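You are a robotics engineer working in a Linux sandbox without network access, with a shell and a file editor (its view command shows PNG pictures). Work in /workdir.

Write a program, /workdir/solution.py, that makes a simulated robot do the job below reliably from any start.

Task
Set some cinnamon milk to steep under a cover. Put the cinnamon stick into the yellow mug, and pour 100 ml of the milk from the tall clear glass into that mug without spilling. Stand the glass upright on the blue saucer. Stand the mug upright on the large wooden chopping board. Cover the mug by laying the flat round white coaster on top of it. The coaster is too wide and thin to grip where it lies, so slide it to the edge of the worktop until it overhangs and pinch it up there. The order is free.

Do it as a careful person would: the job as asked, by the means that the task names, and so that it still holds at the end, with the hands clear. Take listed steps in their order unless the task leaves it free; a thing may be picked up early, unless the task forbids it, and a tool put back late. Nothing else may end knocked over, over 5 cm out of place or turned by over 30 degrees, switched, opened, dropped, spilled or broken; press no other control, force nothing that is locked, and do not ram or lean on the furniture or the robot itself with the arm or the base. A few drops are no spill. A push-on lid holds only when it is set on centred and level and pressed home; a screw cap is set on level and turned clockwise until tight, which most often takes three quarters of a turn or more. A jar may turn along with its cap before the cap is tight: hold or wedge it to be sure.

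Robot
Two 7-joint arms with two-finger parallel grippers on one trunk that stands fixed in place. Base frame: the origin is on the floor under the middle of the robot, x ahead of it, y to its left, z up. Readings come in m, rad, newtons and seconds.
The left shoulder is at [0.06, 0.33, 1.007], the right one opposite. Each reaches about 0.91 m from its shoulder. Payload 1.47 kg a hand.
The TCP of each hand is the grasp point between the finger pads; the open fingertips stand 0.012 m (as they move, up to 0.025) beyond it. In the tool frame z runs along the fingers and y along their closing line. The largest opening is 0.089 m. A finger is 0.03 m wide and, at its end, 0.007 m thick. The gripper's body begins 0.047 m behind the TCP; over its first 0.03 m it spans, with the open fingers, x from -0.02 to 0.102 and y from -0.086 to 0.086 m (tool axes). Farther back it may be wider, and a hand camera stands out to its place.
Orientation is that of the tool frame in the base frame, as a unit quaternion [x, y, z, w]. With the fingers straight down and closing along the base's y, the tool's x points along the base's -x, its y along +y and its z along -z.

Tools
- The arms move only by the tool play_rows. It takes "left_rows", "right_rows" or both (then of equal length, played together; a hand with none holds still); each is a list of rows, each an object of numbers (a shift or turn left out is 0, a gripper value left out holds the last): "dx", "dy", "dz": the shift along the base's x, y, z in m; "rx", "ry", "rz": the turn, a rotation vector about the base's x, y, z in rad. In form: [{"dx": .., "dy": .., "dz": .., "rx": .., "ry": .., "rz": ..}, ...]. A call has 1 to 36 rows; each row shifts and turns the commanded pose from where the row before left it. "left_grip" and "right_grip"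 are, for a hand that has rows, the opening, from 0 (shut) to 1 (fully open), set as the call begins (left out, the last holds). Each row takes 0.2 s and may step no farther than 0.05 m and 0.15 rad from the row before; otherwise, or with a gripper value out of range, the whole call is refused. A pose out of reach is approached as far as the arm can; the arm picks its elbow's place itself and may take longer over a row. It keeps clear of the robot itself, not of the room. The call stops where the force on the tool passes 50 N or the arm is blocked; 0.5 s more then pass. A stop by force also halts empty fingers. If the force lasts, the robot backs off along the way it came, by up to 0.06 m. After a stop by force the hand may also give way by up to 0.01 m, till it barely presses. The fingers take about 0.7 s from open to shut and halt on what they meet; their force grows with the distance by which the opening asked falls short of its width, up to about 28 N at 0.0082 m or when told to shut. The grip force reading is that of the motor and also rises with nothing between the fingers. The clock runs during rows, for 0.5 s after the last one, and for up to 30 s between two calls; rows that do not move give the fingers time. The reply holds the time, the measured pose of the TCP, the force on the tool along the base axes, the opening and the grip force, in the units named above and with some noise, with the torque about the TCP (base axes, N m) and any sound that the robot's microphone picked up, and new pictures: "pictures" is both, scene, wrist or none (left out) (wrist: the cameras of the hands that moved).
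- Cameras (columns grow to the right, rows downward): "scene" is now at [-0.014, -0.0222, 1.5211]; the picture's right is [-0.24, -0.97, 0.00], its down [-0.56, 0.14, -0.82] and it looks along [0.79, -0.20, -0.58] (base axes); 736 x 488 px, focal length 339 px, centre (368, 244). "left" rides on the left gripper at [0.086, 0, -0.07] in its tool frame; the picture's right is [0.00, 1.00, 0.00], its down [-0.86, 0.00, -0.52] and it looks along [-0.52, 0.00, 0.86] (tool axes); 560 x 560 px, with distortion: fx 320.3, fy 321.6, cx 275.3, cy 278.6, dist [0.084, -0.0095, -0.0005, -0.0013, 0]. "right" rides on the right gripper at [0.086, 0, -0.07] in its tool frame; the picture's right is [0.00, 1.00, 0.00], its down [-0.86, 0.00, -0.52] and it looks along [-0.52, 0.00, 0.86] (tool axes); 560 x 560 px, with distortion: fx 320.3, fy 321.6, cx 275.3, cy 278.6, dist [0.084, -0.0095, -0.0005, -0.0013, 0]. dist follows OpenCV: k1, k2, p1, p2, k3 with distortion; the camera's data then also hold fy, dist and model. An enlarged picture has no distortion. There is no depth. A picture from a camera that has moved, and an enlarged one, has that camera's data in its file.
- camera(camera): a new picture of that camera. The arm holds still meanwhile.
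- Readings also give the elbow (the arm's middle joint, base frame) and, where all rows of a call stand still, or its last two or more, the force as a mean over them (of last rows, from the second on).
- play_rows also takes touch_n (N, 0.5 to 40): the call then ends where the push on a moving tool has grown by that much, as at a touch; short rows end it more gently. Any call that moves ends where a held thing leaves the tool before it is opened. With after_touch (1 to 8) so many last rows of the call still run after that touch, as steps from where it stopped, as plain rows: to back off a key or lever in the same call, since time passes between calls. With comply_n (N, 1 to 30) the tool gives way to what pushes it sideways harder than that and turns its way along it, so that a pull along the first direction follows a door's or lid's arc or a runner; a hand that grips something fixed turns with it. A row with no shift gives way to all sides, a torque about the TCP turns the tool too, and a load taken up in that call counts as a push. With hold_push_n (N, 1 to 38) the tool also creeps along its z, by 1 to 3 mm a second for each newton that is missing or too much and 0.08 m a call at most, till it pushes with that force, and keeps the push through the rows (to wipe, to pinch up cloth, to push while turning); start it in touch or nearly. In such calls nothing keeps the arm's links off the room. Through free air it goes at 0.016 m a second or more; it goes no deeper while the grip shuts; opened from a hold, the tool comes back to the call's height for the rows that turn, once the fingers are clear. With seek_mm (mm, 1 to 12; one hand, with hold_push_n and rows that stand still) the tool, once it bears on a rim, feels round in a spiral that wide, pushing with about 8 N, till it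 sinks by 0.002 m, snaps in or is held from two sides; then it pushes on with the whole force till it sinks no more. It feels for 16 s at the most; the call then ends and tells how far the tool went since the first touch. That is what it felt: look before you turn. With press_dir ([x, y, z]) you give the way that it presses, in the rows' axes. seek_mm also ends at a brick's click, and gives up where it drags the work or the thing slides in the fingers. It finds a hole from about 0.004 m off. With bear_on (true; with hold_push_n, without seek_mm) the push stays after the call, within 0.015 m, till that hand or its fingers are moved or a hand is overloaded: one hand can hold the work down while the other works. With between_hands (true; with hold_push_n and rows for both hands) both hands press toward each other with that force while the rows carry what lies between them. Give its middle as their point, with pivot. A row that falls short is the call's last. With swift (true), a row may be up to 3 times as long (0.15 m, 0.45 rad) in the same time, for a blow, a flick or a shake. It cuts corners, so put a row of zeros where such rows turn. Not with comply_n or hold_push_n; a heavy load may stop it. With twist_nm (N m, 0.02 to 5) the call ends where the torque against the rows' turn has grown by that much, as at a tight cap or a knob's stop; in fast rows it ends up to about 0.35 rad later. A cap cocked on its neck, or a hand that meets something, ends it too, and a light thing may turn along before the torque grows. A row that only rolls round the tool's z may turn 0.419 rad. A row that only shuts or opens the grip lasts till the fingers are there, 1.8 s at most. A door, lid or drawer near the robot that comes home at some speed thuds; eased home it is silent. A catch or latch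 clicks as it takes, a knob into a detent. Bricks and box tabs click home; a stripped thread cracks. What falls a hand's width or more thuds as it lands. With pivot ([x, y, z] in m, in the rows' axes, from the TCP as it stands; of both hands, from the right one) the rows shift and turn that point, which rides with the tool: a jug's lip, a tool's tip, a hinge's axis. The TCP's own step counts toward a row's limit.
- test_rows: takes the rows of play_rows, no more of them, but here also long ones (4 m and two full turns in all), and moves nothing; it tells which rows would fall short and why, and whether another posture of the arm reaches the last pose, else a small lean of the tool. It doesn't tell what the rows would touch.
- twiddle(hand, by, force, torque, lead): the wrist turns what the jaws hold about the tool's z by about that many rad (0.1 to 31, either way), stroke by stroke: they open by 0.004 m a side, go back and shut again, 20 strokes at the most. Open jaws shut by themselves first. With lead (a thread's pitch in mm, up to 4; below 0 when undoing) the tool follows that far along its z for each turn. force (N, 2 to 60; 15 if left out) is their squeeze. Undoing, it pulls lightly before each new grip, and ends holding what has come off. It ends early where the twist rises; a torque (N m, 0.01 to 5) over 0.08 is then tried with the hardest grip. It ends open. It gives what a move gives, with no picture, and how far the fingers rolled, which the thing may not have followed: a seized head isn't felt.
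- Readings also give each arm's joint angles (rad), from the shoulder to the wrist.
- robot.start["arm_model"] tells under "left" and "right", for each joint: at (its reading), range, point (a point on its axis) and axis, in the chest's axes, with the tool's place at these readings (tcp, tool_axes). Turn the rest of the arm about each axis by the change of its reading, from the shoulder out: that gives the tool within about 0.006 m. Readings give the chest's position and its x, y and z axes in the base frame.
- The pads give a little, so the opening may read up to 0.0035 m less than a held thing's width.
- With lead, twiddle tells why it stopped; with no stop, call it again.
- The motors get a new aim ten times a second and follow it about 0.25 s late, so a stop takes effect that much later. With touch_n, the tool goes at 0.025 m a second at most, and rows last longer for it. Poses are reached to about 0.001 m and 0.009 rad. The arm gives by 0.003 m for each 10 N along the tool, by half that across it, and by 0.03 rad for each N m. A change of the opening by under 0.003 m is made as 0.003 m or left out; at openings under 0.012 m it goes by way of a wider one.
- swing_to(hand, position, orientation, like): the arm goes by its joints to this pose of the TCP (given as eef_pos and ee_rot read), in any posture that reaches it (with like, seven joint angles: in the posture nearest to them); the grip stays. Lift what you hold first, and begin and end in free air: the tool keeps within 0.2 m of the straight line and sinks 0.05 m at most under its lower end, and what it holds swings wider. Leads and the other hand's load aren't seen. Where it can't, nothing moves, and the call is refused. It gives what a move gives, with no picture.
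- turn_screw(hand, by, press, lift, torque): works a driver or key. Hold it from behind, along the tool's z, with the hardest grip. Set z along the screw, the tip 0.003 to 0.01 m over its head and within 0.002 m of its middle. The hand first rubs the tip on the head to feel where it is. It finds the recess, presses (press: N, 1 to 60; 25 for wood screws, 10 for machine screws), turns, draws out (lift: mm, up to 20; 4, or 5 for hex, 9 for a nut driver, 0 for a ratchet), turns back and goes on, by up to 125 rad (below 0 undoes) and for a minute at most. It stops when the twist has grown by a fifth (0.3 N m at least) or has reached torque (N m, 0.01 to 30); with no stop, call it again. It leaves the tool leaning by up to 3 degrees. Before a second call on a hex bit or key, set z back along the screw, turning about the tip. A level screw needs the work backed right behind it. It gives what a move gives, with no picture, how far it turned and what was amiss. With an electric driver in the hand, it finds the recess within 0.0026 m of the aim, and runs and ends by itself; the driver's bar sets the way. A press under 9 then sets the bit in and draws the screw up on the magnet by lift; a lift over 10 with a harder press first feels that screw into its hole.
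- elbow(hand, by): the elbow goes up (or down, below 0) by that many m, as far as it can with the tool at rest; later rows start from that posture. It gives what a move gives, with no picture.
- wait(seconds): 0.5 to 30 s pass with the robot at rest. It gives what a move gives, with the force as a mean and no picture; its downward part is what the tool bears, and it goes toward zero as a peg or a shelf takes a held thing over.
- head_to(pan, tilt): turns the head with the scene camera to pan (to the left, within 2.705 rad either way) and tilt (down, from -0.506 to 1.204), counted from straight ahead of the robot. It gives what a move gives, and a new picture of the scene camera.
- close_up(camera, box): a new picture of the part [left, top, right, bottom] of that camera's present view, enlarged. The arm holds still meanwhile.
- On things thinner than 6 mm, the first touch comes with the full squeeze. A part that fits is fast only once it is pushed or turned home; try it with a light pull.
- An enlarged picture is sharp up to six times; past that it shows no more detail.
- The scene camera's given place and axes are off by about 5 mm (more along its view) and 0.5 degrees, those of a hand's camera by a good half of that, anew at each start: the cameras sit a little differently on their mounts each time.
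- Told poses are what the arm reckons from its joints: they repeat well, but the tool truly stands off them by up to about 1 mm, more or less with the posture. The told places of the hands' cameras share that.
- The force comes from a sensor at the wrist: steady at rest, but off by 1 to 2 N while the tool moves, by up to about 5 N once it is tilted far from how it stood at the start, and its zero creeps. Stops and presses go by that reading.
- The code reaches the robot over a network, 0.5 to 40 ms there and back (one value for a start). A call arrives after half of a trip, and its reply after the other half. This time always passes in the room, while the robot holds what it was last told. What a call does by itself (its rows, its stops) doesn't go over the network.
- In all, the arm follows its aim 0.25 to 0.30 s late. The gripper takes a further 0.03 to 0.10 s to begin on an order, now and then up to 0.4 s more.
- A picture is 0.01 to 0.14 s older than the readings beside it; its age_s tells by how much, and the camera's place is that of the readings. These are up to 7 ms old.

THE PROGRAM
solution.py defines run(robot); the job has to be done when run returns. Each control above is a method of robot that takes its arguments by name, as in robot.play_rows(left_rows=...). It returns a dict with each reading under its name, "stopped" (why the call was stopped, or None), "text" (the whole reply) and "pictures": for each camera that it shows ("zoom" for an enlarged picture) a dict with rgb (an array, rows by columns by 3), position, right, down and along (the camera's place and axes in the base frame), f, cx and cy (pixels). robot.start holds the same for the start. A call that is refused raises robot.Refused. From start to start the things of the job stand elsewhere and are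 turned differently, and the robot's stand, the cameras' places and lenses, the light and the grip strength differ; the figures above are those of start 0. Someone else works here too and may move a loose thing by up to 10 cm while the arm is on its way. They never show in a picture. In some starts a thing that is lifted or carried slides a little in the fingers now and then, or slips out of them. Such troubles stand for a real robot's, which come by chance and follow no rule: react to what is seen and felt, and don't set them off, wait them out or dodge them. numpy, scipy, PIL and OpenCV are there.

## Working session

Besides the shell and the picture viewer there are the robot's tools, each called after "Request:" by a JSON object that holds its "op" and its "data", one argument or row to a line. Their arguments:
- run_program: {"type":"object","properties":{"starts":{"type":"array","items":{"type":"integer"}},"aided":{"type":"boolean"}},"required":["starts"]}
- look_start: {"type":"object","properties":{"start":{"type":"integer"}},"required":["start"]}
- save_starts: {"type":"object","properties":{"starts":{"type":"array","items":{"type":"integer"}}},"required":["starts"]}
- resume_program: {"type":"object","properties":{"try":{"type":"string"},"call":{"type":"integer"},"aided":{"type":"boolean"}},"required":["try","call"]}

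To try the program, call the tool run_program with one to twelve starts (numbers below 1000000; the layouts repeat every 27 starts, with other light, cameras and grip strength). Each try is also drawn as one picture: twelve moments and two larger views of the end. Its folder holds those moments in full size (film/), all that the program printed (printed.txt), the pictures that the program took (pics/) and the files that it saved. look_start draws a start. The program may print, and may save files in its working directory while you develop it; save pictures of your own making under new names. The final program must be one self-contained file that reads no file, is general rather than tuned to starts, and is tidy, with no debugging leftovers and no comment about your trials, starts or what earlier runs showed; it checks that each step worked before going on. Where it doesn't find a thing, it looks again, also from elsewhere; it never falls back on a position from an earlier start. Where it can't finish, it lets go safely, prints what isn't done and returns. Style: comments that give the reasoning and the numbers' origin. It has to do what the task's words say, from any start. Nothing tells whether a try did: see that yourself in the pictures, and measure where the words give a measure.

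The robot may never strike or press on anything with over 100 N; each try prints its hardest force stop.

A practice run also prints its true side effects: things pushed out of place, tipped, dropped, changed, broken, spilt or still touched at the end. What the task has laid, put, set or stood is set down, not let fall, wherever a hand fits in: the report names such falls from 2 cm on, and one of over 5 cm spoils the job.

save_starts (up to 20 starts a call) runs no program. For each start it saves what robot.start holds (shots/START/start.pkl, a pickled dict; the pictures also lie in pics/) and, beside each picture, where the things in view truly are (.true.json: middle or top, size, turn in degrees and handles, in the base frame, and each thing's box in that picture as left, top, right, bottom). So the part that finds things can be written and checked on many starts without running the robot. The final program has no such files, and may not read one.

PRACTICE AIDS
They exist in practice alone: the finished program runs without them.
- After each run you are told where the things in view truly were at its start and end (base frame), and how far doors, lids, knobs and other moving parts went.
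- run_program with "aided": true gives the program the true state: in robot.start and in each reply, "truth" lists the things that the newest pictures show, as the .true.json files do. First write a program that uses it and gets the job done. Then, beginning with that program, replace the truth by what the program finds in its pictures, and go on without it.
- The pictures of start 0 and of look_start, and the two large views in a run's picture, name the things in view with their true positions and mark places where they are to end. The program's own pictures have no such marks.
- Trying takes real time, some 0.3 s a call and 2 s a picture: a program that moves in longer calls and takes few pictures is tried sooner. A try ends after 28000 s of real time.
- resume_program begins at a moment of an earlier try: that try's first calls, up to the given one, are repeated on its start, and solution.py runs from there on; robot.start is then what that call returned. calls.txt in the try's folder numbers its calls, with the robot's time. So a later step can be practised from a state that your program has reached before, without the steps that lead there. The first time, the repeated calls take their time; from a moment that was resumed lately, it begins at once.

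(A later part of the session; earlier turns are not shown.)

Request:
{"op": "run_program", "data": {
  "starts": [115,116,118,120,126,127,108,109,110,111,112,113],
  "aided": true
}}

```text
start 115: the program ran to its end; ended at 410 s after 204 calls; force stops 0; side effects: none; picture: runs/034_start115/film.png
truly, at the start (base frame, m): cinnamon stick middle [0.503, 0.344, 0.915], turned -55.0 degrees; yellow mug middle [0.779, 0.2, 0.956], turned 0.0 degrees; tall glass middle [0.737, 0.464, 0.98], turned 88.0 degrees; saucer middle [0.58, 0.502, 0.919], turned 3.0 degrees; large chopping board top [0.715, -0.085, 0.928], turned 0.0 degrees; coaster middle [0.554, 0.184, 0.913], turned 144.0 degrees
truly, at the end (base frame, m): yellow mug middle [0.634, -0.032, 0.974], turned -18.0 degrees; tall glass middle [0.581, 0.497, 0.986], turned 50.0 degrees; saucer middle [0.58, 0.502, 0.919], turned 3.0 degrees; coaster middle [0.612, -0.024, 1.024], turned 132.0 degrees
truly, parts that move: island top drawer slides from 0 (shut) to 430 (open) mm: 0 at the start, 0 to 0 on the way, 0 at the end; island cupboard door turns from 0 (shut) to 105 (open) degrees: 0 at the start, 0 to 0 on the way, 0 at the end
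Done: 98 ml of milk steep under the coaster.

start 116: the program ran to its end; ended at 479 s after 229 calls; force stops 1, the hardest at 50 N; side effects: tall glass tipped; spilled 9 ml or g; saucer was pushed out of place; something was spilt; picture: runs/034_start116/film.png
truly, at the start (base frame, m): cinnamon stick middle [0.689, 0.166, 0.915], turned 107.0 degrees; yellow mug middle [0.713, 0.329, 0.956], turned 87.0 degrees; saucer middle [0.547, 0.577, 0.919], turned 136.0 degrees; large chopping board top [0.715, -0.085, 0.928], turned 0.0 degrees; coaster middle [0.582, 0.248, 0.913], turned -96.0 degrees
truly, at the end (base frame, m): yellow mug middle [0.617, -0.016, 0.974], turned 87.0 degrees; tall glass middle [0.511, 0.598, 0.953], turned -13.0 degrees; saucer middle [0.524, 0.632, 0.919], turned 156.0 degrees; coaster middle [0.502, 0.25, 0.913], turned -93.0 degrees
truly, parts that move: island top drawer slides from 0 (shut) to 430 (open) mm: 0 at the start, 0 to 0 on the way, 0 at the end
Trouble: the left arm was stopped: stopped (left hand): the force on the tool passed its limit at 50 N (the readings are from after the stop); the commanded pose is now the measured one.
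Not done: the glass is not on the saucer; the mug is not covered.

start 118: the program ran to its end; ended at 380 s after 186 calls; force stops 0; side effects: none; picture: runs/034_start118/film.png
truly, at the start (base frame, m): cinnamon stick middle [0.635, 0.372, 0.915], turned 96.0 degrees; yellow mug middle [0.763, 0.338, 0.956], turned 45.0 degrees; tall glass middle [0.559, 0.665, 0.98], turned -82.0 degrees; saucer middle [0.323, 0.462, 0.919], turned -65.0 degrees; large chopping board top [0.919, 0.092, 0.928], turned 45.0 degrees; coaster middle [0.614, 0.185, 0.913], turned 49.0 degrees
truly, at the end (base frame, m): yellow mug middle [0.812, 0.082, 0.974], turned 46.0 degrees; tall glass middle [0.323, 0.461, 0.986], turned -125.0 degrees; saucer middle [0.323, 0.462, 0.919], turned -65.0 degrees; large chopping board top [0.919, 0.092, 0.928], turned 45.0 degrees; coaster middle [0.796, 0.068, 1.024], turned 24.0 degrees
truly, parts that move: island top drawer slides from 0 (shut) to 430 (open) mm: 0 at the start, 0 to 0 on the way, 0 at the end; island cupboard door turns from 0 (shut) to 105 (open) degrees: 0 at the start, 0 to 0 on the way, 0 at the end
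Done: 103 ml of milk steep under the coaster.

start 120: the program ran to its end; ended at 418 s after 206 calls; force stops 0; side effects: none; picture: runs/034_start120/film.png
truly, at the start (base frame, m): cinnamon stick middle [0.521, 0.458, 0.915], turned 104.0 degrees; yellow mug middle [0.763, 0.338, 0.956], turned 45.0 degrees; tall glass middle [0.465, 0.608, 0.98], turned 101.0 degrees; saucer middle [0.327, 0.476, 0.919], turned -159.0 degrees; large chopping board top [0.919, 0.092, 0.928], turned 45.0 degrees; coaster middle [0.639, 0.168, 0.913], turned 33.0 degrees
truly, at the end (base frame, m): yellow mug middle [0.835, 0.065, 0.974], turned 21.0 degrees; tall glass middle [0.327, 0.475, 0.986], turned 50.0 degrees; saucer middle [0.327, 0.476, 0.919], turned -159.0 degrees; large chopping board top [0.919, 0.092, 0.928], turned 45.0 degrees; coaster middle [0.817, 0.057, 1.024], turned -5.0 degrees
truly, parts that move: island top drawer slides from 0 (shut) to 430 (open) mm: 0 at the start, 0 to 0 on the way, 0 at the end; island cupboard door turns from 0 (shut) to 105 (open) degrees: 0 at the start, 0 to 0 on the way, 0 at the end
Trouble: the left arm fell short.
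Done: 96 ml of milk steep under the coaster.

start 126: the program ran to its end; ended at 617 s after 319 calls; force stops 0; side effects: none; picture: runs/034_start126/film.png
truly, at the start (base frame, m): cinnamon stick middle [0.724, -0.02, 0.915], turned -152.0 degrees; yellow mug middle [0.73, -0.331, 0.956], turned -81.0 degrees; tall glass middle [0.713, -0.16, 0.98], turned 20.0 degrees; saucer middle [0.56, -0.009, 0.919], turned 117.0 degrees; large chopping board top [0.715, -0.585, 0.928], turned 0.0 degrees; coaster middle [0.582, -0.274, 0.913], turned 6.0 degrees
truly, at the end (base frame, m): yellow mug middle [0.64, -0.604, 0.974], turned -131.0 degrees; tall glass middle [0.56, -0.009, 0.986], turned -9.0 degrees; saucer middle [0.56, -0.009, 0.919], turned 117.0 degrees; large chopping board top [0.715, -0.585, 0.928], turned 0.0 degrees; coaster middle [0.654, -0.588, 1.024], turned -40.0 degrees
truly, parts that move: island top drawer slides from 0 (shut) to 430 (open) mm: 0 at the start, 0 to 0 on the way, 0 at the end
Trouble: the glass has slid in the fingers.
Done: 98 ml of milk steep under the coaster.

start 127: the program ran to its end; ended at 374 s after 191 calls; force stops 0; side effects: none; picture: runs/034_start127/film.png
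truly, at the start (base frame, m): cinnamon stick middle [0.677, 0.446, 0.915], turned -91.0 degrees; yellow mug middle [0.726, 0.274, 0.956], turned -103.0 degrees; tall glass middle [0.617, 0.465, 0.98], turned -113.0 degrees; saucer middle [0.614, 0.627, 0.919], turned -109.0 degrees; large chopping board top [0.715, -0.035, 0.928], turned 0.0 degrees; coaster middle [0.553, 0.232, 0.913], turned -152.0 degrees
truly, at the end (base frame, m): yellow mug middle [0.599, 0.022, 0.974], turned 173.0 degrees; tall glass middle [0.614, 0.625, 0.986], turned -126.0 degrees; saucer middle [0.614, 0.627, 0.919], turned -109.0 degrees; coaster middle [0.616, 0.022, 1.024], turned 146.0 degrees
truly, parts that move: island cupboard door turns from 0 (shut) to 105 (open) degrees: 0 at the start, 0 to 0 on the way, 0 at the end
Done: 102 ml of milk steep under the coaster.

start 108: the program ran to its end; ended at 385 s after 179 calls; force stops 0; side effects: none; picture: runs/034_start108/film.png
truly, at the start (base frame, m): cinnamon stick middle [0.726, -0.132, 0.915], turned 39.0 degrees; yellow mug middle [0.73, -0.339, 0.956], turned 99.0 degrees; tall glass middle [0.78, 0.113, 0.98], turned 17.0 degrees; saucer middle [0.555, 0.144, 0.919], turned -108.0 degrees; large chopping board top [0.715, -0.585, 0.928], turned 0.0 degrees; coaster middle [0.536, -0.153, 0.913], turned 73.0 degrees
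truly, at the end (base frame, m): yellow mug middle [0.651, -0.571, 0.974], turned 99.0 degrees; tall glass middle [0.555, 0.142, 0.986], turned 1.0 degrees; saucer middle [0.555, 0.144, 0.919], turned -107.0 degrees; large chopping board top [0.715, -0.585, 0.928], turned 0.0 degrees; coaster middle [0.653, -0.588, 1.024], turned 54.0 degrees
truly, parts that move: island top drawer slides from 0 (shut) to 430 (open) mm: 0 at the start, 0 to 0 on the way, 0 at the end
Done: 97 ml of milk steep under the coaster.

start 109: the program ran to its end; ended at 356 s after 167 calls; force stops 0; side effects: none; picture: runs/034_start109/film.png
truly, at the start (base frame, m): cinnamon stick middle [0.564, 0.344, 0.915], turned 24.0 degrees; yellow mug middle [0.732, 0.154, 0.956], turned 84.0 degrees; tall glass middle [0.712, 0.396, 0.98], turned 106.0 degrees; saucer middle [0.544, 0.568, 0.919], turned -177.0 degrees; large chopping board top [0.715, -0.085, 0.928], turned 0.0 degrees; coaster middle [0.59, 0.194, 0.913], turned -78.0 degrees; large chopping board middle [0.715, -0.085, 0.919], turned 0.0 degrees
truly, at the end (base frame, m): yellow mug middle [0.618, -0.012, 0.974], turned 85.0 degrees; tall glass middle [0.544, 0.566, 0.986], turned 61.0 degrees; saucer middle [0.544, 0.568, 0.919], turned -177.0 degrees; coaster middle [0.613, -0.028, 1.024], turned -90.0 degrees
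truly, parts that move: island top drawer slides from 0 (shut) to 430 (open) mm: 0 at the start, 0 to 0 on the way, 0 at the end; island cupboard door turns from 0 (shut) to 105 (open) degrees: 0 at the start, 0 to 0 on the way, 0 at the end
Done: 108 ml of milk steep under the coaster.

start 110: the program ran to its end; ended at 493 s after 233 calls; force stops 0; side effects: none; picture: runs/034_start110/film.png
truly, at the start (base frame, m): cinnamon stick middle [0.746, 0.281, 0.915], turned -75.0 degrees; yellow mug middle [0.779, 0.15, 0.956], turned 0.0 degrees; tall glass middle [0.697, 0.536, 0.98], turned 164.0 degrees; saucer middle [0.641, 0.365, 0.919], turned 89.0 degrees; large chopping board top [0.715, -0.135, 0.928], turned 0.0 degrees; coaster middle [0.602, 0.123, 0.913], turned 85.0 degrees
truly, at the end (base frame, m): yellow mug middle [0.632, -0.092, 0.974], turned -20.0 degrees; tall glass middle [0.64, 0.363, 0.986], turned 49.0 degrees; saucer middle [0.641, 0.365, 0.919], turned 89.0 degrees; coaster middle [0.615, -0.084, 1.024], turned 82.0 degrees
truly, parts that move: island top drawer slides from 0 (shut) to 430 (open) mm: 0 at the start, 0 to 0 on the way, 0 at the end; island cupboard door turns from 0 (shut) to 105 (open) degrees: 0 at the start, 0 to 0 on the way, 0 at the end
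Done: 99 ml of milk steep under the coaster.

start 111: the program ran to its end; ended at 622 s after 301 calls; force stops 0; side effects: none; picture: runs/034_start111/film.png
truly, at the start (base frame, m): cinnamon stick middle [0.532, 0.188, 0.915], turned -111.0 degrees; yellow mug middle [0.779, 0.25, 0.956], turned 0.0 degrees; tall glass middle [0.713, 0.637, 0.98], turned -170.0 degrees; saucer middle [0.533, 0.497, 0.919], turned -92.0 degrees; large chopping board top [0.715, -0.035, 0.928], turned 0.0 degrees; coaster middle [0.638, 0.257, 0.913], turned 89.0 degrees
truly, at the end (base frame, m): yellow mug middle [0.628, 0.008, 0.974], turned -32.0 degrees; tall glass middle [0.533, 0.496, 0.986], turned 69.0 degrees; saucer middle [0.533, 0.497, 0.919], turned -92.0 degrees; coaster middle [0.612, 0.02, 1.024], turned 71.0 degrees
truly, parts that move: island cupboard door turns from 0 (shut) to 105 (open) degrees: 0 at the start, 0 to 0 on the way, 0 at the end; island top drawer slides from 0 (shut) to 430 (open) mm: 0 at the start, 0 to 0 on the way, 0 at the end
Trouble: the glass has slid in the fingers.
Done: 104 ml of milk steep under the coaster.

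start 112: the program ran to its end; ended at 454 s after 230 calls; force stops 0; side effects: none; picture: runs/034_start112/film.png
truly, at the start (base frame, m): cinnamon stick middle [0.634, 0.536, 0.915], turned -120.0 degrees; yellow mug middle [0.779, 0.2, 0.956], turned 0.0 degrees; tall glass middle [0.709, 0.318, 0.98], turned -64.0 degrees; saucer middle [0.57, 0.372, 0.919], turned 18.0 degrees; large chopping board top [0.715, -0.085, 0.928], turned 0.0 degrees; coaster middle [0.598, 0.181, 0.913], turned 14.0 degrees; large chopping board middle [0.715, -0.085, 0.919], turned 0.0 degrees
truly, at the end (base frame, m): yellow mug middle [0.636, -0.037, 0.974], turned -4.0 degrees; tall glass middle [0.57, 0.371, 0.986], turned -122.0 degrees; saucer middle [0.57, 0.372, 0.919], turned 18.0 degrees; coaster middle [0.615, -0.03, 1.024], turned -8.0 degrees
truly, parts that move: island top drawer slides from 0 (shut) to 430 (open) mm: 0 at the start, 0 to 0 on the way, 0 at the end; island cupboard door turns from 0 (shut) to 105 (open) degrees: 0 at the start, 0 to 0 on the way, 0 at the end
Trouble: the glass has slid in the fingers.
Done: 99 ml of milk steep under the coaster.

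start 113: the program ran to its end; ended at 382 s after 186 calls; force stops 0; side effects: none; picture: runs/034_start113/film.png
truly, at the start (base frame, m): cinnamon stick middle [0.54, 0.47, 0.915], turned -61.0 degrees; yellow mug middle [0.74, 0.268, 0.956], turned -51.0 degrees; tall glass middle [0.569, 0.67, 0.98], turned -107.0 degrees; saucer middle [0.29, 0.475, 0.919], turned 177.0 degrees; large chopping board top [0.919, 0.092, 0.928], turned 45.0 degrees; coaster middle [0.622, 0.198, 0.913], turned 45.0 degrees
truly, at the end (base frame, m): yellow mug middle [0.829, 0.034, 0.974], turned -51.0 degrees; saucer middle [0.29, 0.475, 0.919], turned 177.0 degrees; large chopping board top [0.919, 0.092, 0.928], turned 45.0 degrees; coaster middle [0.816, 0.048, 1.024], turned -5.0 degrees
truly, parts that move: island top drawer slides from 0 (shut) to 430 (open) mm: 0 at the start, 0 to 0 on the way, 0 at the end; island cupboard door turns from 0 (shut) to 105 (open) degrees: 0 at the start, 0 to 0 on the way, 0 at the end
Done: 101 ml of milk steep under the coaster.
```

```bash
cd /workdir; ls; ls runs | tail -20; wc -l src/*; grep -v "^  sight\|^PIC\|^shift" runs/034_start116/trace.txt | cut -c1-220 | head -150
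```

```text
build.py
dev
pics
runs
shots
solution.py
src
start0
v
033_start21
033_start22
033_start23
033_start24
033_start25
033_start26
033_start3
033_start4
034_start108
034_start109
034_start110
034_start111
034_start112
034_start113
034_start115
034_start116
034_start118
034_start120
034_start126
034_start127
    48 src/a_head.py
   114 src/b_geometry.py
   213 src/c_plan.py
   519 src/d_moves.py
   112 src/e1_view.py
   233 src/e2_find.py
   171 src/e3_fit.py
   255 src/e4_eyes.py
   104 src/f_body.py
   567 src/g_job.py
  2336 total
edge 0.0 0.4666 0.508
middle 0.355
begin left 0.1037 [-0.2789 -0.2465  0.5365  2.0056 -0.7972  0.8015  1.2586] 1
begin right 0.0682 [ 0.2531  0.7756  0.9715  1.0436 -0.9648  0.6754  0.4298] 1
begin right 0.0879 [ 0.721  -0.1795  0.0022  1.965  -0.9552  0.8974  1.343 ] 1
STEP mug_to_board 42.6
begin left 3.0807 [ 0.5322  0.2457  0.0307  1.6688 -1.3777  1.5106  1.9094] 1
grip mug 0.0784 25.2
  seat mug 1.0 [ 0.0018 -0.0001 -0.0016] -0.3398
  seat mug 1.0 [-0.  0.  0.] -0.0164
convey mug False 85.5 [0.2, 0.0, -2.8] 24.6
  seat mug 1.0 [ 0.  0. -0.] 0.0065
stood mug [ 0.0002 -0.0003 -0.0015] [0.3, 0.0, -1.9]
STEP stick_to_mug 97.9
begin left 1.3092 [ 1.9371 -1.1558 -1.1713  1.7259 -0.6317  1.1484 -0.5887] 1
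stick touch [0.0002 0.0001 0.0003] [0.1, -0.4, 0.9]
grip stick 0.0116 28.1
stick in False [ 0.0005 -0.0005 -0.001 ] [0.1, -0.5, 0.0]
STEP pour_milk 137.2
begin left 2.7119 [-1.8215  1.396   1.9479  1.8624 -1.2957  0.7557  0.0131] 2
gauge 147.106 0.7747
grip glass 0.0576 24.4
  seat glass 0.6875 [-0.0006  0.0003  0.0003] 0.0
  seat glass 0.6893 [-0. -0. -0.] 0.0
convey glass False 202.6 [-0.2, -0.7, -3.7] 24.3
  seat glass 0.6149 [-0.0005 -0.     -0.0001] 0.0
  seat glass 0.6551 [0.0005 0.     0.0001] 0.0
tilt 77.4624 77.2656
tilt 78.9624 79.2902 keep 47.106 slant -45.0
  seat glass 0.5875 [-0.0001 -0.      0.    ] 0.0
convey glass False 251.6 [0.0, -1.0, -3.2] 24.1
  seat glass 0.6794 [0.0006 0.     0.0003] 0.0
convey glass False 259.0 [0.1, -0.5, -3.0] 24.6
  seat glass 0.7319 [-0.0001 -0.     -0.0002] 0.0
stood glass [-0.0007 -0.0006  0.0011] [0.6, -0.4, -0.3]
gauge 47.3425 0.8226
STEP slide_coaster 271.3
TROUBLE Trouble('the left arm was stopped: stopped (left hand): the force on the tool passed its limit at 50 N (the readings are from after the stop); the commanded pose is now the measured one') 276.1 
middle 0.355
begin left 0.1035 [-0.5277  0.1093  0.8348  1.7018  0.8259  0.8022 -1.2311] 1
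begin left 0.083 [-1.0813 -0.6202 -0.0523  2.3161  0.9154  1.097  -1.3828] 1
begin left 0.0451 [-0.9857 -0.6354 -0.056   2.3255  0.9117  1.107  -1.383 ] 1
begin left 0.0481 [-0.8316 -0.6062 -0.049   2.3072  0.9188  1.088  -1.3826] 1
begin left 0.0624 [-1.6257 -0.6872  1.0983  2.0474  1.2429  0.6712 -0.8109] 1
begin left 0.0807 [-0.8777 -0.6852  0.3021  2.3002  1.1518  1.4015 -1.5325] 1
begin right 0.0639 [-0.1767  0.4959  1.0334  1.4764 -0.8385  0.4998  0.5033] 1
begin left 0.0622 [-1.8833 -0.8049  0.8833  2.2207  1.2417  0.734  -0.8295] 1
begin left 0.0959 [-0.889   0.3466  0.0895  1.3566  0.8307  0.8562 -1.1636] 1
begin right 0.0625 [-0.1909 -0.9332  0.4822  2.5039  0.8988  0.6572 -0.6456] 1
begin right 0.0908 [-0.0756  0.0712  0.1216  1.7     0.9183  0.8524 -1.2763] 1
STEP slide_coaster 364.1
begin left 1.5019 [-0.2584 -0.1722  0.3586  1.6576  0.0603  1.6452 -0.0543] 1
  edge 0.4762 0.1746
press [-0.0007 -0.0007 -0.0006] [0.2, -0.3, 0.9]
drawn None [ 0.0018 -0.0006 -0.0008] [2.7, -1.0, 5.5]
begin left 0.0746 [ 1.1587 -1.4778 -0.3296  2.6419 -1.0349  1.2587  0.7949] 1
middle 0.35
begin left 0.1034 [-0.5277  0.1093  0.8348  1.7018  0.8259  0.8022 -1.2311] 1
begin left 0.0847 [-1.0908 -0.6085 -0.0495  2.3087  0.9183  1.0895 -1.3826] 1
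begin left 0.0453 [-0.9857 -0.6354 -0.056   2.3255  0.9117  1.107  -1.383 ] 1
begin left 0.0488 [-0.8182 -0.5829 -0.0377  2.2919  0.928   1.0774 -1.3847] 1
begin left 0.0708 [-0.672   0.0129  0.125   1.7652  0.9358  0.8617 -1.2978] 1
begin left 0.0724 [-0.2764 -0.6156 -0.0512  2.3132  0.9165  1.0941 -1.3827] 1
begin right 0.0572 [-0.1982  0.5463  1.0865  1.4432 -0.9148  0.5377  0.5323] 1
begin left 0.0622 [-1.8743 -0.7886  0.8953  2.2094  1.236   0.7214 -0.8262] 1
begin left 0.0964 [-0.872   0.3688  0.086   1.3264  0.824   0.8599 -1.1539] 1
begin right 0.0625 [-0.2148 -0.9099  0.4957  2.4898  0.9058  0.6445 -0.6498] 1
begin right 0.0908 [-0.0777  0.0956  0.1199  1.672   0.9107  0.8495 -1.2671] 1
END 479.4 cpu 78.3075 {'board': [0.7165, -0.0832, 0.91], 'saucer': [0.524, 0.6334, 0.91], 'mug': [0.616, -0.034, 0.928], 'glass': [0.5475, 0.5738, 0.915], 'coaster': [0.5029, 0.2494, 0.91]}
```

```bash
cd /workdir; cat src/g_job.py
```

```text
# ---------------------------------------------------------------------------------------------
# The job
# ---------------------------------------------------------------------------------------------

# What a hand holds, with the choices that have been made for it.
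Held = namedtuple("Held", "name hand choice")

UNDONE = {"mug": "the mug is not on the board", "milk": "the milk is not poured",
          "glass": "the glass is not on the saucer", "stick": "the stick is not in the mug",
          "coaster": "the mug is not covered"}


class Job:
    def __init__(self, robot):
        self.body = Body(robot)
        self.eyes = Eyes(self.body)
        self.scene = self.eyes.scene
        self.moves = Moves(self.scene, self.body.arms)
        self.busy = set(HANDS)      # the arms that are not parked
        self.held = None
        self.tried = []             # the orientations in which the present step has been begun
        self.stick_let_go = False   # whether the stick has been let go inside the mug

    # ----- getting about -----

    def planner(self, hand, leeway=0.0, **further):
        arms, other = self.body.arms, HANDS[1 - HANDS.index(hand)]
        resting = robot_obstacles(arms, hand, parked(arms[other], other, self.scene))
        return Planner(hand, arms[hand], {**self.scene.obstacles(), **resting, **further}, leeway)

    def plans(self, stages, breadth, hands=HANDS):
        """Plans for a whole step, by either arm from any posture, best first."""
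        return sorted((plan for hand in hands for plan in
                       self.planner(hand).search(stages, self.body.joints(hand), {}, True, breadth)),
                      key=lambda plan: plan.cost)

    def onward(self, hand, stages, choice):
        """The legs and choices of the next stage, such that the later ones can follow from it."""
        # A fresh look may put a thing a few millimetres nearer to the hand than it was planned for.
        for breadth, leeway in ((20, 0.0), (120, 0.0), (120, 0.005)):
            plans = self.planner(hand, leeway).search(stages, self.body.joints(hand), choice, False, breadth)
            if plans:
                return plans[0].stages[0]
        raise Trouble(f"the {hand} arm has no clear way on from where it is")

    def way_to(self, hand, joints):
        """Postures through which an arm can swing clear to the given one, or None."""
        start, rest = self.body.joints(hand), parked(self.body.arms[hand], hand, self.scene)
        # Besides the straight way: with the shoulder raised halfway, folded, and by the parked posture.
        vias = [(start + joints) / 2 - (0, lift, 0, 0, 0, 0, 0) for lift in (0.3, 0.6, 0.9)]
        vias += [np.r_[(start[0] + joints[0]) / 2, rest[1:]], rest]
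        # Things may be moved unseen, so a way higher than the tallest of them comes first.
        for planner in (self.planner(hand, unseen=self.scene.slab(0.0, 2.0, TOP + GLASS_HEIGHT)),
                        self.planner(hand)):
            for way in [[joints]] + [[via, joints] for via in vias]:
                if all(planner.swing_clearance(a, b[None], OPEN)[0] > 0.015
                       for a, b in zip([start] + way, way)):
                    return way
        return None

    def park(self, hands=HANDS):
        for hand in hands:
            if hand in self.busy:
                rest = parked(self.body.arms[hand], hand, self.scene)
                for posture in self.way_to(hand, rest) or [rest]:
                    self.body.swing(hand, posture)
                self.busy.discard(hand)

    def begin(self, stages, hands=HANDS):
        """Swing the best-placed arm to where a step begins, with the other one parked."""
        for breadth in (30, 150):
            for plan in self.plans(stages, breadth, hands):
                way = self.way_to(plan.hand, plan.first)
                if way:
                    self.park([hand for hand in HANDS if hand != plan.hand])
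                    self.busy.add(plan.hand)
                    self.body.grip(plan.hand, plan.stages[0][0][0].width)
                    for posture in way:
                        self.body.swing(plan.hand, posture)
                    trace("begin", plan.hand, plan.cost, plan.first, len(way))
                    return plan.hand
        raise NoWay("neither arm has a clear way")

    # ----- looking about -----

    def look_out(self, point, wanted=(), hands=HANDS):
        """Look down at a point with a hand's camera. Returns the names of the things that show."""
        try:
            return self.eyes.look_round(self.begin([partial(self.moves.look_out, point)], hands), wanted)
        except NoWay:
            return set()

    def survey(self):
        """Find everything afresh: with the head, then from close above, then along the whole worktop."""
        scene = self.scene
        self.park()
        glimpsed = self.eyes.survey()
        wanted = set(FINDERS) - ({"stick"} if scene.spiced else set())
        # Over the open worktop each hand's camera also gets a clear sight of its own fingers.
        for hand in HANDS:
            for depth in (0.28, 0.36):
                if not self.eyes.calibrated(hand):
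                    wanted -= self.look_out(scene.spot(scene.middle, depth), wanted, [hand])
        for name in FINDERS:
            if name in wanted and name in scene.things:
                wanted -= self.look_out(scene.things[name].foot, wanted)
        for aside in (0.15, -0.15, 0.42, -0.42):
            for depth in (0.12, 0.32):
                if wanted:
                    wanted -= self.look_out(scene.spot(scene.middle + aside, depth), wanted)
        scene.missing = wanted - glimpsed - ({"mug"} if scene.covered() else set())
        # A stick that was let go in the mug and lies nowhere else is hidden by the mug's wall.
        if "stick" in scene.missing and self.stick_let_go:
            scene.spice()

    def find(self, hand, name):
        """Look at a thing that has to be there. Returns by how much its place has changed."""
        change = self.eyes.look_at(hand, name)
        if change is None:
            raise Trouble(f"the {name} is not where it was")
        return change

    def moved(self, hand, name):
        """Whether what the held thing is brought to has moved; the hand may well hide it."""
        return (self.eyes.look_at(hand, name, (self.held.name, self.held.choice["grip"])) or 0.0) > 0.02

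    # ----- taking hold -----

    def reach(self, name, stages):
        """Do a step's first stage, which ends just before a thing, and see that it is still there."""
        stages = [partial(self.moves.afresh, list(self.tried), stages[0])] + stages[1:]
        hand = self.begin(stages)
        self.tried.append(self.body.pose(hand)[1])
        self.eyes.look_round(hand)
        for _ in range(3):
            legs, choice = self.onward(hand, stages, {})
            self.body.move(hand, legs)
            if self.find(hand, name) < 0.02:
                return hand, choice
        raise Trouble(f"the {name} does not stay where it is seen")

    def close_on(self, hand, name, choice):
        # The full squeeze comes 0.0082 under a thing's width. Asking for no less than that keeps
        # the jaws from shoving the thing about, should it slip from between them.
        found = self.body.grip(hand, WIDTHS[name] - 0.011)
        trace("grip", name, found, self.body.readings[hand + "_finger_force"])
        if abs(found - WIDTHS[name] + 0.001) > 0.0045:
            raise Trouble(f"the jaws shut to {found:.3f} m, which is not the {name}")
        self.held = Held(name, hand, choice)
        self.body.trail = [self.body.shifted(hand, 0)]

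    def still_held(self):
        name, hand, _ = self.held
        if abs(self.body.width(hand) - WIDTHS[name] + 0.001) > 0.0045:
            self.held = None
            raise Trouble(f"the {name} has slipped out of the fingers")

    def let_go(self, hand, opening):
        self.body.grip(hand, opening)
        self.held = None

    # ----- the mug and the glass -----

    def regard(self, hand, name, choice):
        """See how the held vessel sits in the fingers now."""
        self.still_held()
        seen = self.eyes.seat(hand, name, choice["grip"])
        grip, (place, frame) = seen or choice["grip"], self.body.pose(hand)
        choice = {**choice, "grip": grip, "seen": bool(seen), "foot": place + frame @ grip.foot,
                  "azimuth": bearing(frame @ grip.frame[:, 0])}
        self.held = Held(name, hand, choice)
        return choice

    def secure(self, hand, name, choice, limits=(0.016, 7 * DEG)):
        """As regard, but a vessel that has slid or turned far is not taken any further."""
        choice = self.regard(hand, name, choice)
        if not choice["seen"] or any(slip(choice["first grip"], choice["grip"]) > limits):
            raise Trouble(f"the {name} has slid in the fingers")
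        return choice

    def unshifted(self, hand, name, choice):
        """For pouring, any slide is too much: the glass may also have turned by more than can be seen."""
        return self.secure(hand, name, choice, (0.003, 1 * DEG))

    def gauge(self, hand):
        """Measure the milk in the glass before the hand, from higher up if need be."""
        for _ in range(3):
            if self.eyes.gauge(hand):
                return True
            self.body.move(hand, [self.body.shifted(hand, UP * 0.02)])
        return False

    def pick_vessel(self, name, later):
        take = partial(self.moves.take_vessel, name)
        hand, choice = self.reach(name, [partial(self.moves.reach_vessel, name), take] + later)
        if name == "glass" and not self.gauge(hand) and self.scene.milk is None:
            raise Trouble("the milk's surface does not show")
        (before, around), choice = self.onward(hand, [take] + later, choice)
        self.body.move(hand, [before])
        if self.body.feel(hand, [around], 6.0):
            raise Trouble(f"the fingers met something on their way round the {name}")
        self.body.move(hand, [around])
        self.close_on(hand, name, choice)
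        upright, choice = choice["grip"].frame, self.regard(hand, name, choice)
        choice["first grip"] = choice["grip"]._replace(frame=upright)
        self.body.move(hand, [self.body.shifted(hand, UP * 0.02)], CAREFUL)
        return hand, self.secure(hand, name, choice)

    def up_to_saucer(self, hand, legs, grip):
        """The legs as far as to where a carried vessel comes next to the saucer, or None if it does not."""
        saucer, last = self.scene.things.get("saucer"), self.body.shifted(hand, 0)

        def gap(leg):
            return flat(leg.place + leg.frame @ grip.foot - saucer.foot) - SAUCER_RADIUS - MUG_RADIUS

        if saucer and gap(last) > 0.025:
            for done, (start, end) in enumerate(zip([last] + legs, legs)):
                for share in np.linspace(0, 1, 100):
                    part = end._replace(place=start.place + share * (end.place - start.place),
                                        frame=turn(share * turn_between(start.frame, end.frame)) @ start.frame)
                    if gap(part) < 0.01:
                        return legs[:done] + [part]
        return None

    def convey(self, hand, name, stages, choice, check):
        """Carry a vessel through a stage, all but its last leg, and check it on the way.

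        A vessel that slips lands and drags, which changes the force by about its weight, 3 N. One
        that only slides lower would push the light saucer along unfelt, so it is checked before that.
        """
        for _ in range(7):
            legs, planned = self.onward(hand, stages, choice)
            partway = self.up_to_saucer(hand, legs[:-1], choice["grip"])
            jolted = self.body.feel(hand, partway or legs[:-1], 2.8)
            trace("convey", name, jolted, self.body.readings["time_s"], self.body.readings[hand + "_force"], self.body.readings[hand + "_finger_force"])
            if not jolted and not partway:
                return check(hand, name, planned), planned["foot"]
            self.body.call("wait", seconds=1.0)
            choice = check(hand, name, choice)
        raise Trouble(f"the {name} keeps meeting something")

    def stand(self, hand, name, spot, choice):
        """Lower the held vessel onto a spot, let go, withdraw, and see that it stands there."""
        axes = turn(UP * choice["azimuth"])
        over, under = (carrying(choice["grip"], spot + UP * rise, axes, 0) for rise in (0.012, -0.012))
        self.body.feel(hand, [over], 2.8)
        if not self.body.feel(hand, [under], 2.5, 0.0015):
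            raise Trouble(f"the {name} met nothing to stand on")
        # The ground is met within 0.003 of the reckoned height; the saucer's rim is 0.013 over its well.
        if self.body.pose(hand)[0][2] > over.place[2] - 0.005:
            self.body.move(hand, [self.body.shifted(hand, UP * 0.01)], CAREFUL)
            raise Trouble(f"the {name} met something on its way down")
        trace("stood", name, self.body.pose(hand)[0] - under.place - UP * 0.012, self.body.readings[hand + "_force"])
        self.eyes.expect(name, Thing(spot, choice["azimuth"] + choice["handle"]))
        self.let_go(hand, OPEN)
        legs, _ = self.onward(hand, [partial(self.moves.leave_vessel, name)],
                              {**choice, "leg": self.body.shifted(hand, 0)})
        self.body.move(hand, legs[:1], CAREFUL)
        self.body.move(hand, [self.body.shifted(hand, UP * 0.04)])
        self.find(hand, name)
        if name == "glass":
            self.gauge(hand)
        self.body.move(hand, legs[1:])

    def put_stages(self, name, spots):
        return [partial(self.moves.put_vessel, name, spots), partial(self.moves.leave_vessel, name)]

    def deliver(self, hand, name, spots, base, choice):
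        """Take the held vessel to the best of the spots on a base, which may have been moved meanwhile."""
        for _ in range(3):
            choice, aim = self.convey(hand, name, self.put_stages(name, spots()), choice, self.secure)
            if not self.moved(hand, base):
                spot = min((spot for spot, _ in spots()), key=lambda spot: flat(spot - aim))
                return self.stand(hand, name, spot, choice)
        raise Trouble(f"the {base} does not stay where it is seen")

    def mug_to_board(self):
        hand, choice = self.pick_vessel("mug", self.put_stages("mug", self.moves.board_spots()))
        self.deliver(hand, "mug", self.moves.board_spots, "board", choice)

    def glass_to_saucer(self):
        hand, choice = self.pick_vessel("glass", self.put_stages("glass", self.moves.saucer_spots()))
        self.deliver(hand, "glass", self.moves.saucer_spots, "saucer", choice)

    # ----- pouring -----

    def tilt(self, hand, choice):
        return np.arccos(min(1.0, (self.body.pose(hand)[1] @ choice["grip"].frame)[2, 2]))

    def tip(self, hand, choice, end, knee=MOST_TILT):
        """Turn the glass about its lip: 12 degrees a second, but 3.5 beyond a knee, where milk runs."""
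        start = self.tilt(hand, choice)
        tilts = np.r_[np.arange(0.0, knee, 2.5 * DEG), np.arange(knee, MOST_TILT, 0.7 * DEG)]
        tilts = tilts[(tilts > min(start, end)) & (tilts < max(start, end))]
        # Going back is done twice as fast, which cuts the stream off cleanly.
        tilts = np.r_[tilts if end > start else tilts[::-2], end]
        self.body.move(hand, [self.moves.tipped(choice, tilt) for tilt in tilts], CAREFUL, eased=False)

    def pour(self, hand, choice):
        """Tip the glass until what is to stay in it stands level with its lip."""
        scene = self.scene
        keep = max(scene.filled - DOSE, 0.0)
        knee, end = tilt_that_keeps(scene.milk) - 9 * DEG, tilt_that_keeps(keep)
        try:
            # A last look before any milk runs.
            self.tip(hand, choice, knee, knee)
            self.unshifted(hand, "glass", choice)
            if self.moved(hand, "mug"):
                raise Trouble("the mug is no longer under the glass's lip")
            # A degree is 6 ml and the arm misses by up to half a degree; a short last move makes that up.
            self.tip(hand, choice, end - 1.5 * DEG, knee)
            trace("tilt", (end - 1.5 * DEG) / DEG, self.tilt(hand, choice) / DEG)
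            self.tip(hand, choice, end, knee)
            self.body.call("wait", seconds=4.0)
            trace("tilt", end / DEG, self.tilt(hand, choice) / DEG, "keep", keep, "slant", choice["slant"] / DEG)
            self.still_held()
            scene.milk = keep
        finally:
            self.tip(hand, choice, 0.0, knee)

    def pour_milk(self):
        """Pour and stand the glass on the saucer. Its gauging there tells whether more has to follow."""
        later = [self.moves.bring_glass, self.moves.tip_glass]
        later += self.put_stages("glass", self.moves.saucer_spots())
        hand, choice = self.pick_vessel("glass", later)
        if not self.scene.poured():
            for _ in range(3):
                choice, _ = self.convey(hand, "glass", later, choice, self.unshifted)
                if not self.moved(hand, "mug"):
                    break
            else:
                raise Trouble("the mug does not stay where it is seen")
            self.pour(hand, choice)
            choice = self.secure(hand, "glass", choice)
        self.deliver(hand, "glass", self.moves.saucer_spots, "saucer", choice)

    # ----- the stick -----

    def stick_to_mug(self):
        stages = [self.moves.reach_stick, self.moves.take_stick, self.moves.bring_stick, self.moves.put_stick]
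        hand, choice = self.reach("stick", stages)
        (over, down, lifted, raised), choice = self.onward(hand, stages[1:], choice)
        self.body.move(hand, [over, down._replace(place=down.place + UP * 0.008)])
        if not self.body.feel(hand, [down._replace(place=down.place - UP * 0.006)], 3.0, 0.0012):
            raise Trouble("the fingertips did not meet the worktop beside the stick")
        trace("stick touch", self.body.pose(hand)[0] - down.place, self.body.readings[hand + "_force"])
        self.body.move(hand, [self.body.shifted(hand, UP * 0.0015)])
        self.close_on(hand, "stick", choice)
        self.body.move(hand, [lifted, raised])
        for _ in range(3):
            self.still_held()
            legs, choice = self.onward(hand, stages[2:], choice)
            self.body.move(hand, legs)
            self.still_held()
            if not self.moved(hand, "mug"):
                break
        else:
            raise Trouble("the mug does not stay where it is seen")
        (over, inside, out, high), choice = self.onward(hand, stages[3:], choice)
        self.body.move(hand, [over])
        touched = self.body.feel(hand, [inside], 2.5)
        trace("stick in", touched, self.body.pose(hand)[0] - inside.place, self.body.readings[hand + "_force"])
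        if touched and self.body.pose(hand)[0][2] > inside.place[2] + 0.025:
            raise Trouble("the stick met something on its way into the mug")
        self.let_go(hand, STICK_WIDTH + 0.007)
        self.stick_let_go = True
        del self.scene.things["stick"]
        self.body.move(hand, [out], CAREFUL)
        self.eyes.look_round(hand)
        self.body.move(hand, [high])
        if not self.scene.spiced:
            self.look_out(self.scene.things["mug"].foot)
        if not self.scene.spiced:
            raise Trouble("the stick does not show in the mug")

    # ----- the coaster -----

    def cover_stages(self):
        return [self.moves.reach_overhang, self.moves.pinch_coaster, self.moves.bring_coaster,
                self.moves.lay_coaster]

    def overhang_places(self):
        """Places along the edge from which the coaster can be pinched and laid on, with their costs."""
        scene, coaster, places = self.scene, self.scene.things["coaster"], []
        for aside in (0.0, 0.04, -0.04, 0.09, -0.09, 0.15, -0.15):
            along = coaster.foot @ scene.leftward + aside
            scene.things["coaster"] = Thing(scene.spot(along, OVERHANG_DEPTH), 0.0)
            places += [(along, plan.cost + 4 * abs(aside)) for plan in self.plans(self.cover_stages(), 12)[:1]]
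        scene.things["coaster"] = coaster
        return places

    def overhangs(self):
        """Whether the lower finger has 0.008 of room between the worktop and where it is to pinch."""
        return self.scene.covered() or self.scene.depth(self.scene.things["coaster"].foot) < PINCH_RADIUS - 0.008

    def slide_coaster(self):
        stages = [self.moves.reach_coaster, partial(self.moves.slide_coaster, self.overhang_places())]
        hand, choice = self.reach("coaster", stages)
        (over, down, drawn, off, high), choice = self.onward(hand, stages[1:], choice)
        self.body.move(hand, [over])
        if not self.body.feel(hand, [down._replace(place=down.place - UP * 0.004)], 3.0, 0.0012):
            raise Trouble("the fingertips did not meet the coaster")
        trace("press", self.body.pose(hand)[0] - down.place, self.body.readings[hand + "_force"])
        # The rubber tips grip the coaster better than it grips the worktop, at any push.
        slide = self.body.shifted(hand, at_height(drawn.place - down.place, 0.0))
        stopped = self.body.play(hand, self.body.steps_through(hand, [slide], (0.01, 0.1), True),
                                 hold_push_n=6.0, press_dir=[0, 0, -1])
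        trace("drawn", stopped, self.body.pose(hand)[0] - drawn.place, self.body.readings[hand + "_force"])
        self.eyes.expect("coaster", Thing(choice["foot"], 0.0))
        self.body.move(hand, [self.body.shifted(hand, off.place - drawn.place), high])
        self.look_out(choice["foot"] + self.scene.inward * 0.03)

    def cover_mug(self):
        stages = self.cover_stages()
        hand, choice = self.reach("coaster", stages)
        if not self.overhangs():
            raise Trouble("the coaster no longer overhangs")
        (before, around, lifted), choice = self.onward(hand, stages[1:], choice)
        self.body.move(hand, [before])
        if self.body.feel(hand, [around], 3.0, 0.004):
            raise Trouble("the fingers met something on their way round the coaster")
        self.body.move(hand, [around])
        self.close_on(hand, "coaster", choice)
        self.body.move(hand, [lifted], CAREFUL)
        for _ in range(3):
            self.still_held()
            place, frame = self.body.pose(hand)
            legs, choice = self.onward(hand, stages[2:], {**choice, "foot": place + frame @ choice["grip"].foot})
            self.body.move(hand, legs, CAREFUL)
            self.still_held()
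            if not self.moved(hand, "mug"):
                break
        else:
            raise Trouble("the mug does not stay where it is seen")
        (over, laid, back, high), choice = self.onward(hand, stages[3:], choice)
        self.body.move(hand, [over], CAREFUL)
        touched = self.body.feel(hand, [laid._replace(place=laid.place - UP * 0.004)], 2.0, 0.0012)
        trace("laid", touched, self.body.pose(hand)[0] - laid.place, self.body.readings[hand + "_force"])
        if not touched:
            raise Trouble("the coaster did not meet the mug's rim")
        self.let_go(hand, 0.025)
        self.eyes.expect("coaster", Thing(self.scene.things["mug"].foot + UP * MUG_HEIGHT, 0.0))
        self.body.move(hand, [back], CAREFUL)
        self.body.move(hand, [high])

    # ----- the whole -----

    def put_down(self, passed_over):
        """Stand a held vessel on one of the nearest free spots; take the stick or the coaster back."""
        self.still_held()
        name, hand, choice = self.held
        if name in SIDE_GRIPS:
            choice = self.regard(hand, name, choice)
            stages = self.put_stages(name, self.scene.free_spots(name, choice["foot"])[passed_over:])
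            choice, spot = self.convey(hand, name, stages, choice, self.regard)
            self.stand(hand, name, spot, choice)
        else:
            origin, *trail = self.body.trail
            self.body.move(hand, trail[::-1] + [origin._replace(place=origin.place + UP * 0.015)], CAREFUL)
            self.body.feel(hand, [origin], 2.5, 0.0015)
            self.let_go(hand, PINCH_OPENING)

    def clear_hands(self):
        """Put down what is held, then take the hands back and up, out of whatever they may be round."""
        for attempt in range(4):
            try:
                if self.held and attempt:
                    self.body.move(self.held.hand, [self.body.shifted(self.held.hand, UP * 0.03)], CAREFUL)
                if self.held:
                    self.put_down(attempt)
            except Exception as trouble:
                print(f"Trouble: {trouble}.")
                trace("TROUBLE", repr(trouble), __import__("traceback").format_exc() if not isinstance(trouble, Trouble) else "")
        if self.held:
            self.body.feel(self.held.hand, [self.body.shifted(self.held.hand, -UP * 0.3)], 3.0, 0.003)
            self.let_go(self.held.hand, OPEN)
        for hand in self.busy:
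            place, frame = self.body.pose(hand)
            if place[2] < HIGH - 0.02:
                wide = self.body.width(hand) > 0.05
                self.body.grip(hand, OPEN if wide else max(self.body.width(hand), 0.025))
                # Level fingers may lie under something; steep ones have nothing over them.
                back = place + (UP * 0.01 - at_height(frame[:, 2], 0) * STAND_OFF if wide or frame[2, 2] > -0.2
                                else UP * 0.05)
                self.body.move(hand, [Leg(back, frame, OPEN), self.moves.overhead(hand, back, frame, OPEN)], CAREFUL)

    def lacks(self):
        """The parts of the job that do not hold, as far as is known."""
        scene, things = self.scene, self.scene.things

        def on(upper, lower, reach):
            return scene.knows(upper, lower) and flat(things[upper].foot - things[lower].foot) < reach

        # The saucer's well and the coaster's brim leave the glass and the mug 0.015 and 0.025 of play.
        holds = {"mug": scene.knows("mug", "board") and scene.on_board(things["mug"].foot, MUG_RADIUS + 0.03),
                 "milk": scene.poured(), "glass": on("glass", "saucer", 0.014), "stick": scene.spiced,
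                 "coaster": on("coaster", "mug", 0.015)}
        return {part for part in holds if not holds[part]}

    def next_steps(self):
        """The steps that may come next, best first; a later one may clear the way for an earlier."""
        scene, lacks = self.scene, self.lacks()
        is_open = scene.knows("mug") and not scene.covered()
        overhangs = scene.knows("coaster") and self.overhangs()
        can_place = is_open and scene.knows("board")
        # As a last resort, a mug that was pushed aside on the board goes back to where it is handiest.
        astray = can_place and all(flat(spot - scene.things["mug"].foot) > 0.02
                                   for spot, _ in self.moves.board_spots())
        steps = ((self.mug_to_board, "mug" in lacks and can_place),
                 (self.stick_to_mug, "stick" in lacks and is_open and scene.knows("stick")),
                 (self.pour_milk, "milk" in lacks and is_open and scene.knows("glass", "saucer")),
                 (self.glass_to_saucer, "glass" in lacks and scene.knows("glass", "saucer")),
                 (self.cover_mug, lacks == {"coaster"} and overhangs),
                 (self.slide_coaster, is_open and scene.knows("coaster")
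                  and (lacks == {"coaster"} or not overhangs)),
                 (self.mug_to_board, "mug" not in lacks and astray))
        return [step for step, due in steps if due]

    def advance(self):
        """Do the first step for which there is a way. Returns whether there was one."""
        for step in self.next_steps():
            try:
                trace("STEP", step.__name__, self.body.readings["time_s"])
                step()
                self.tried.clear()
                return True
            except NoWay:
                trace("NOWAY")
                continue
        return False

    def work(self):
        """One round: look at everything, then go on from step to step. Returns whether any was done."""
        self.clear_hands()
        self.survey()
        steps = 0
        while steps < 8 and self.advance():
            steps += 1
        return steps > 0

    def do(self):
        """Work in rounds until a fresh look leaves nothing to do; a trouble only ends its round."""
        for _ in range(16):
            try:
                if not self.work():
                    break
            except Exception as trouble:    # also a fit that breaks down on an odd picture
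                print(f"Trouble: {trouble}.")
                trace("TROUBLE", repr(trouble), self.body.readings["time_s"], __import__("traceback").format_exc() if not isinstance(trouble, Trouble) else "")
        try:
            self.clear_hands()
            self.park()
        except Exception as trouble:
            print(f"Trouble: {trouble}.")
        if self.lacks():
            print("Not done: " + "; ".join(UNDONE[part] for part in UNDONE if part in self.lacks()) + ".")
        else:
            print(f"Done: {self.scene.filled - self.scene.milk:.0f} ml of milk steep under the coaster.")


def run(robot):
    try:
        job = Job(robot)
    except Trouble as trouble:
        print(f"Nothing is done: {trouble}.")
    else:
        job.do()
```

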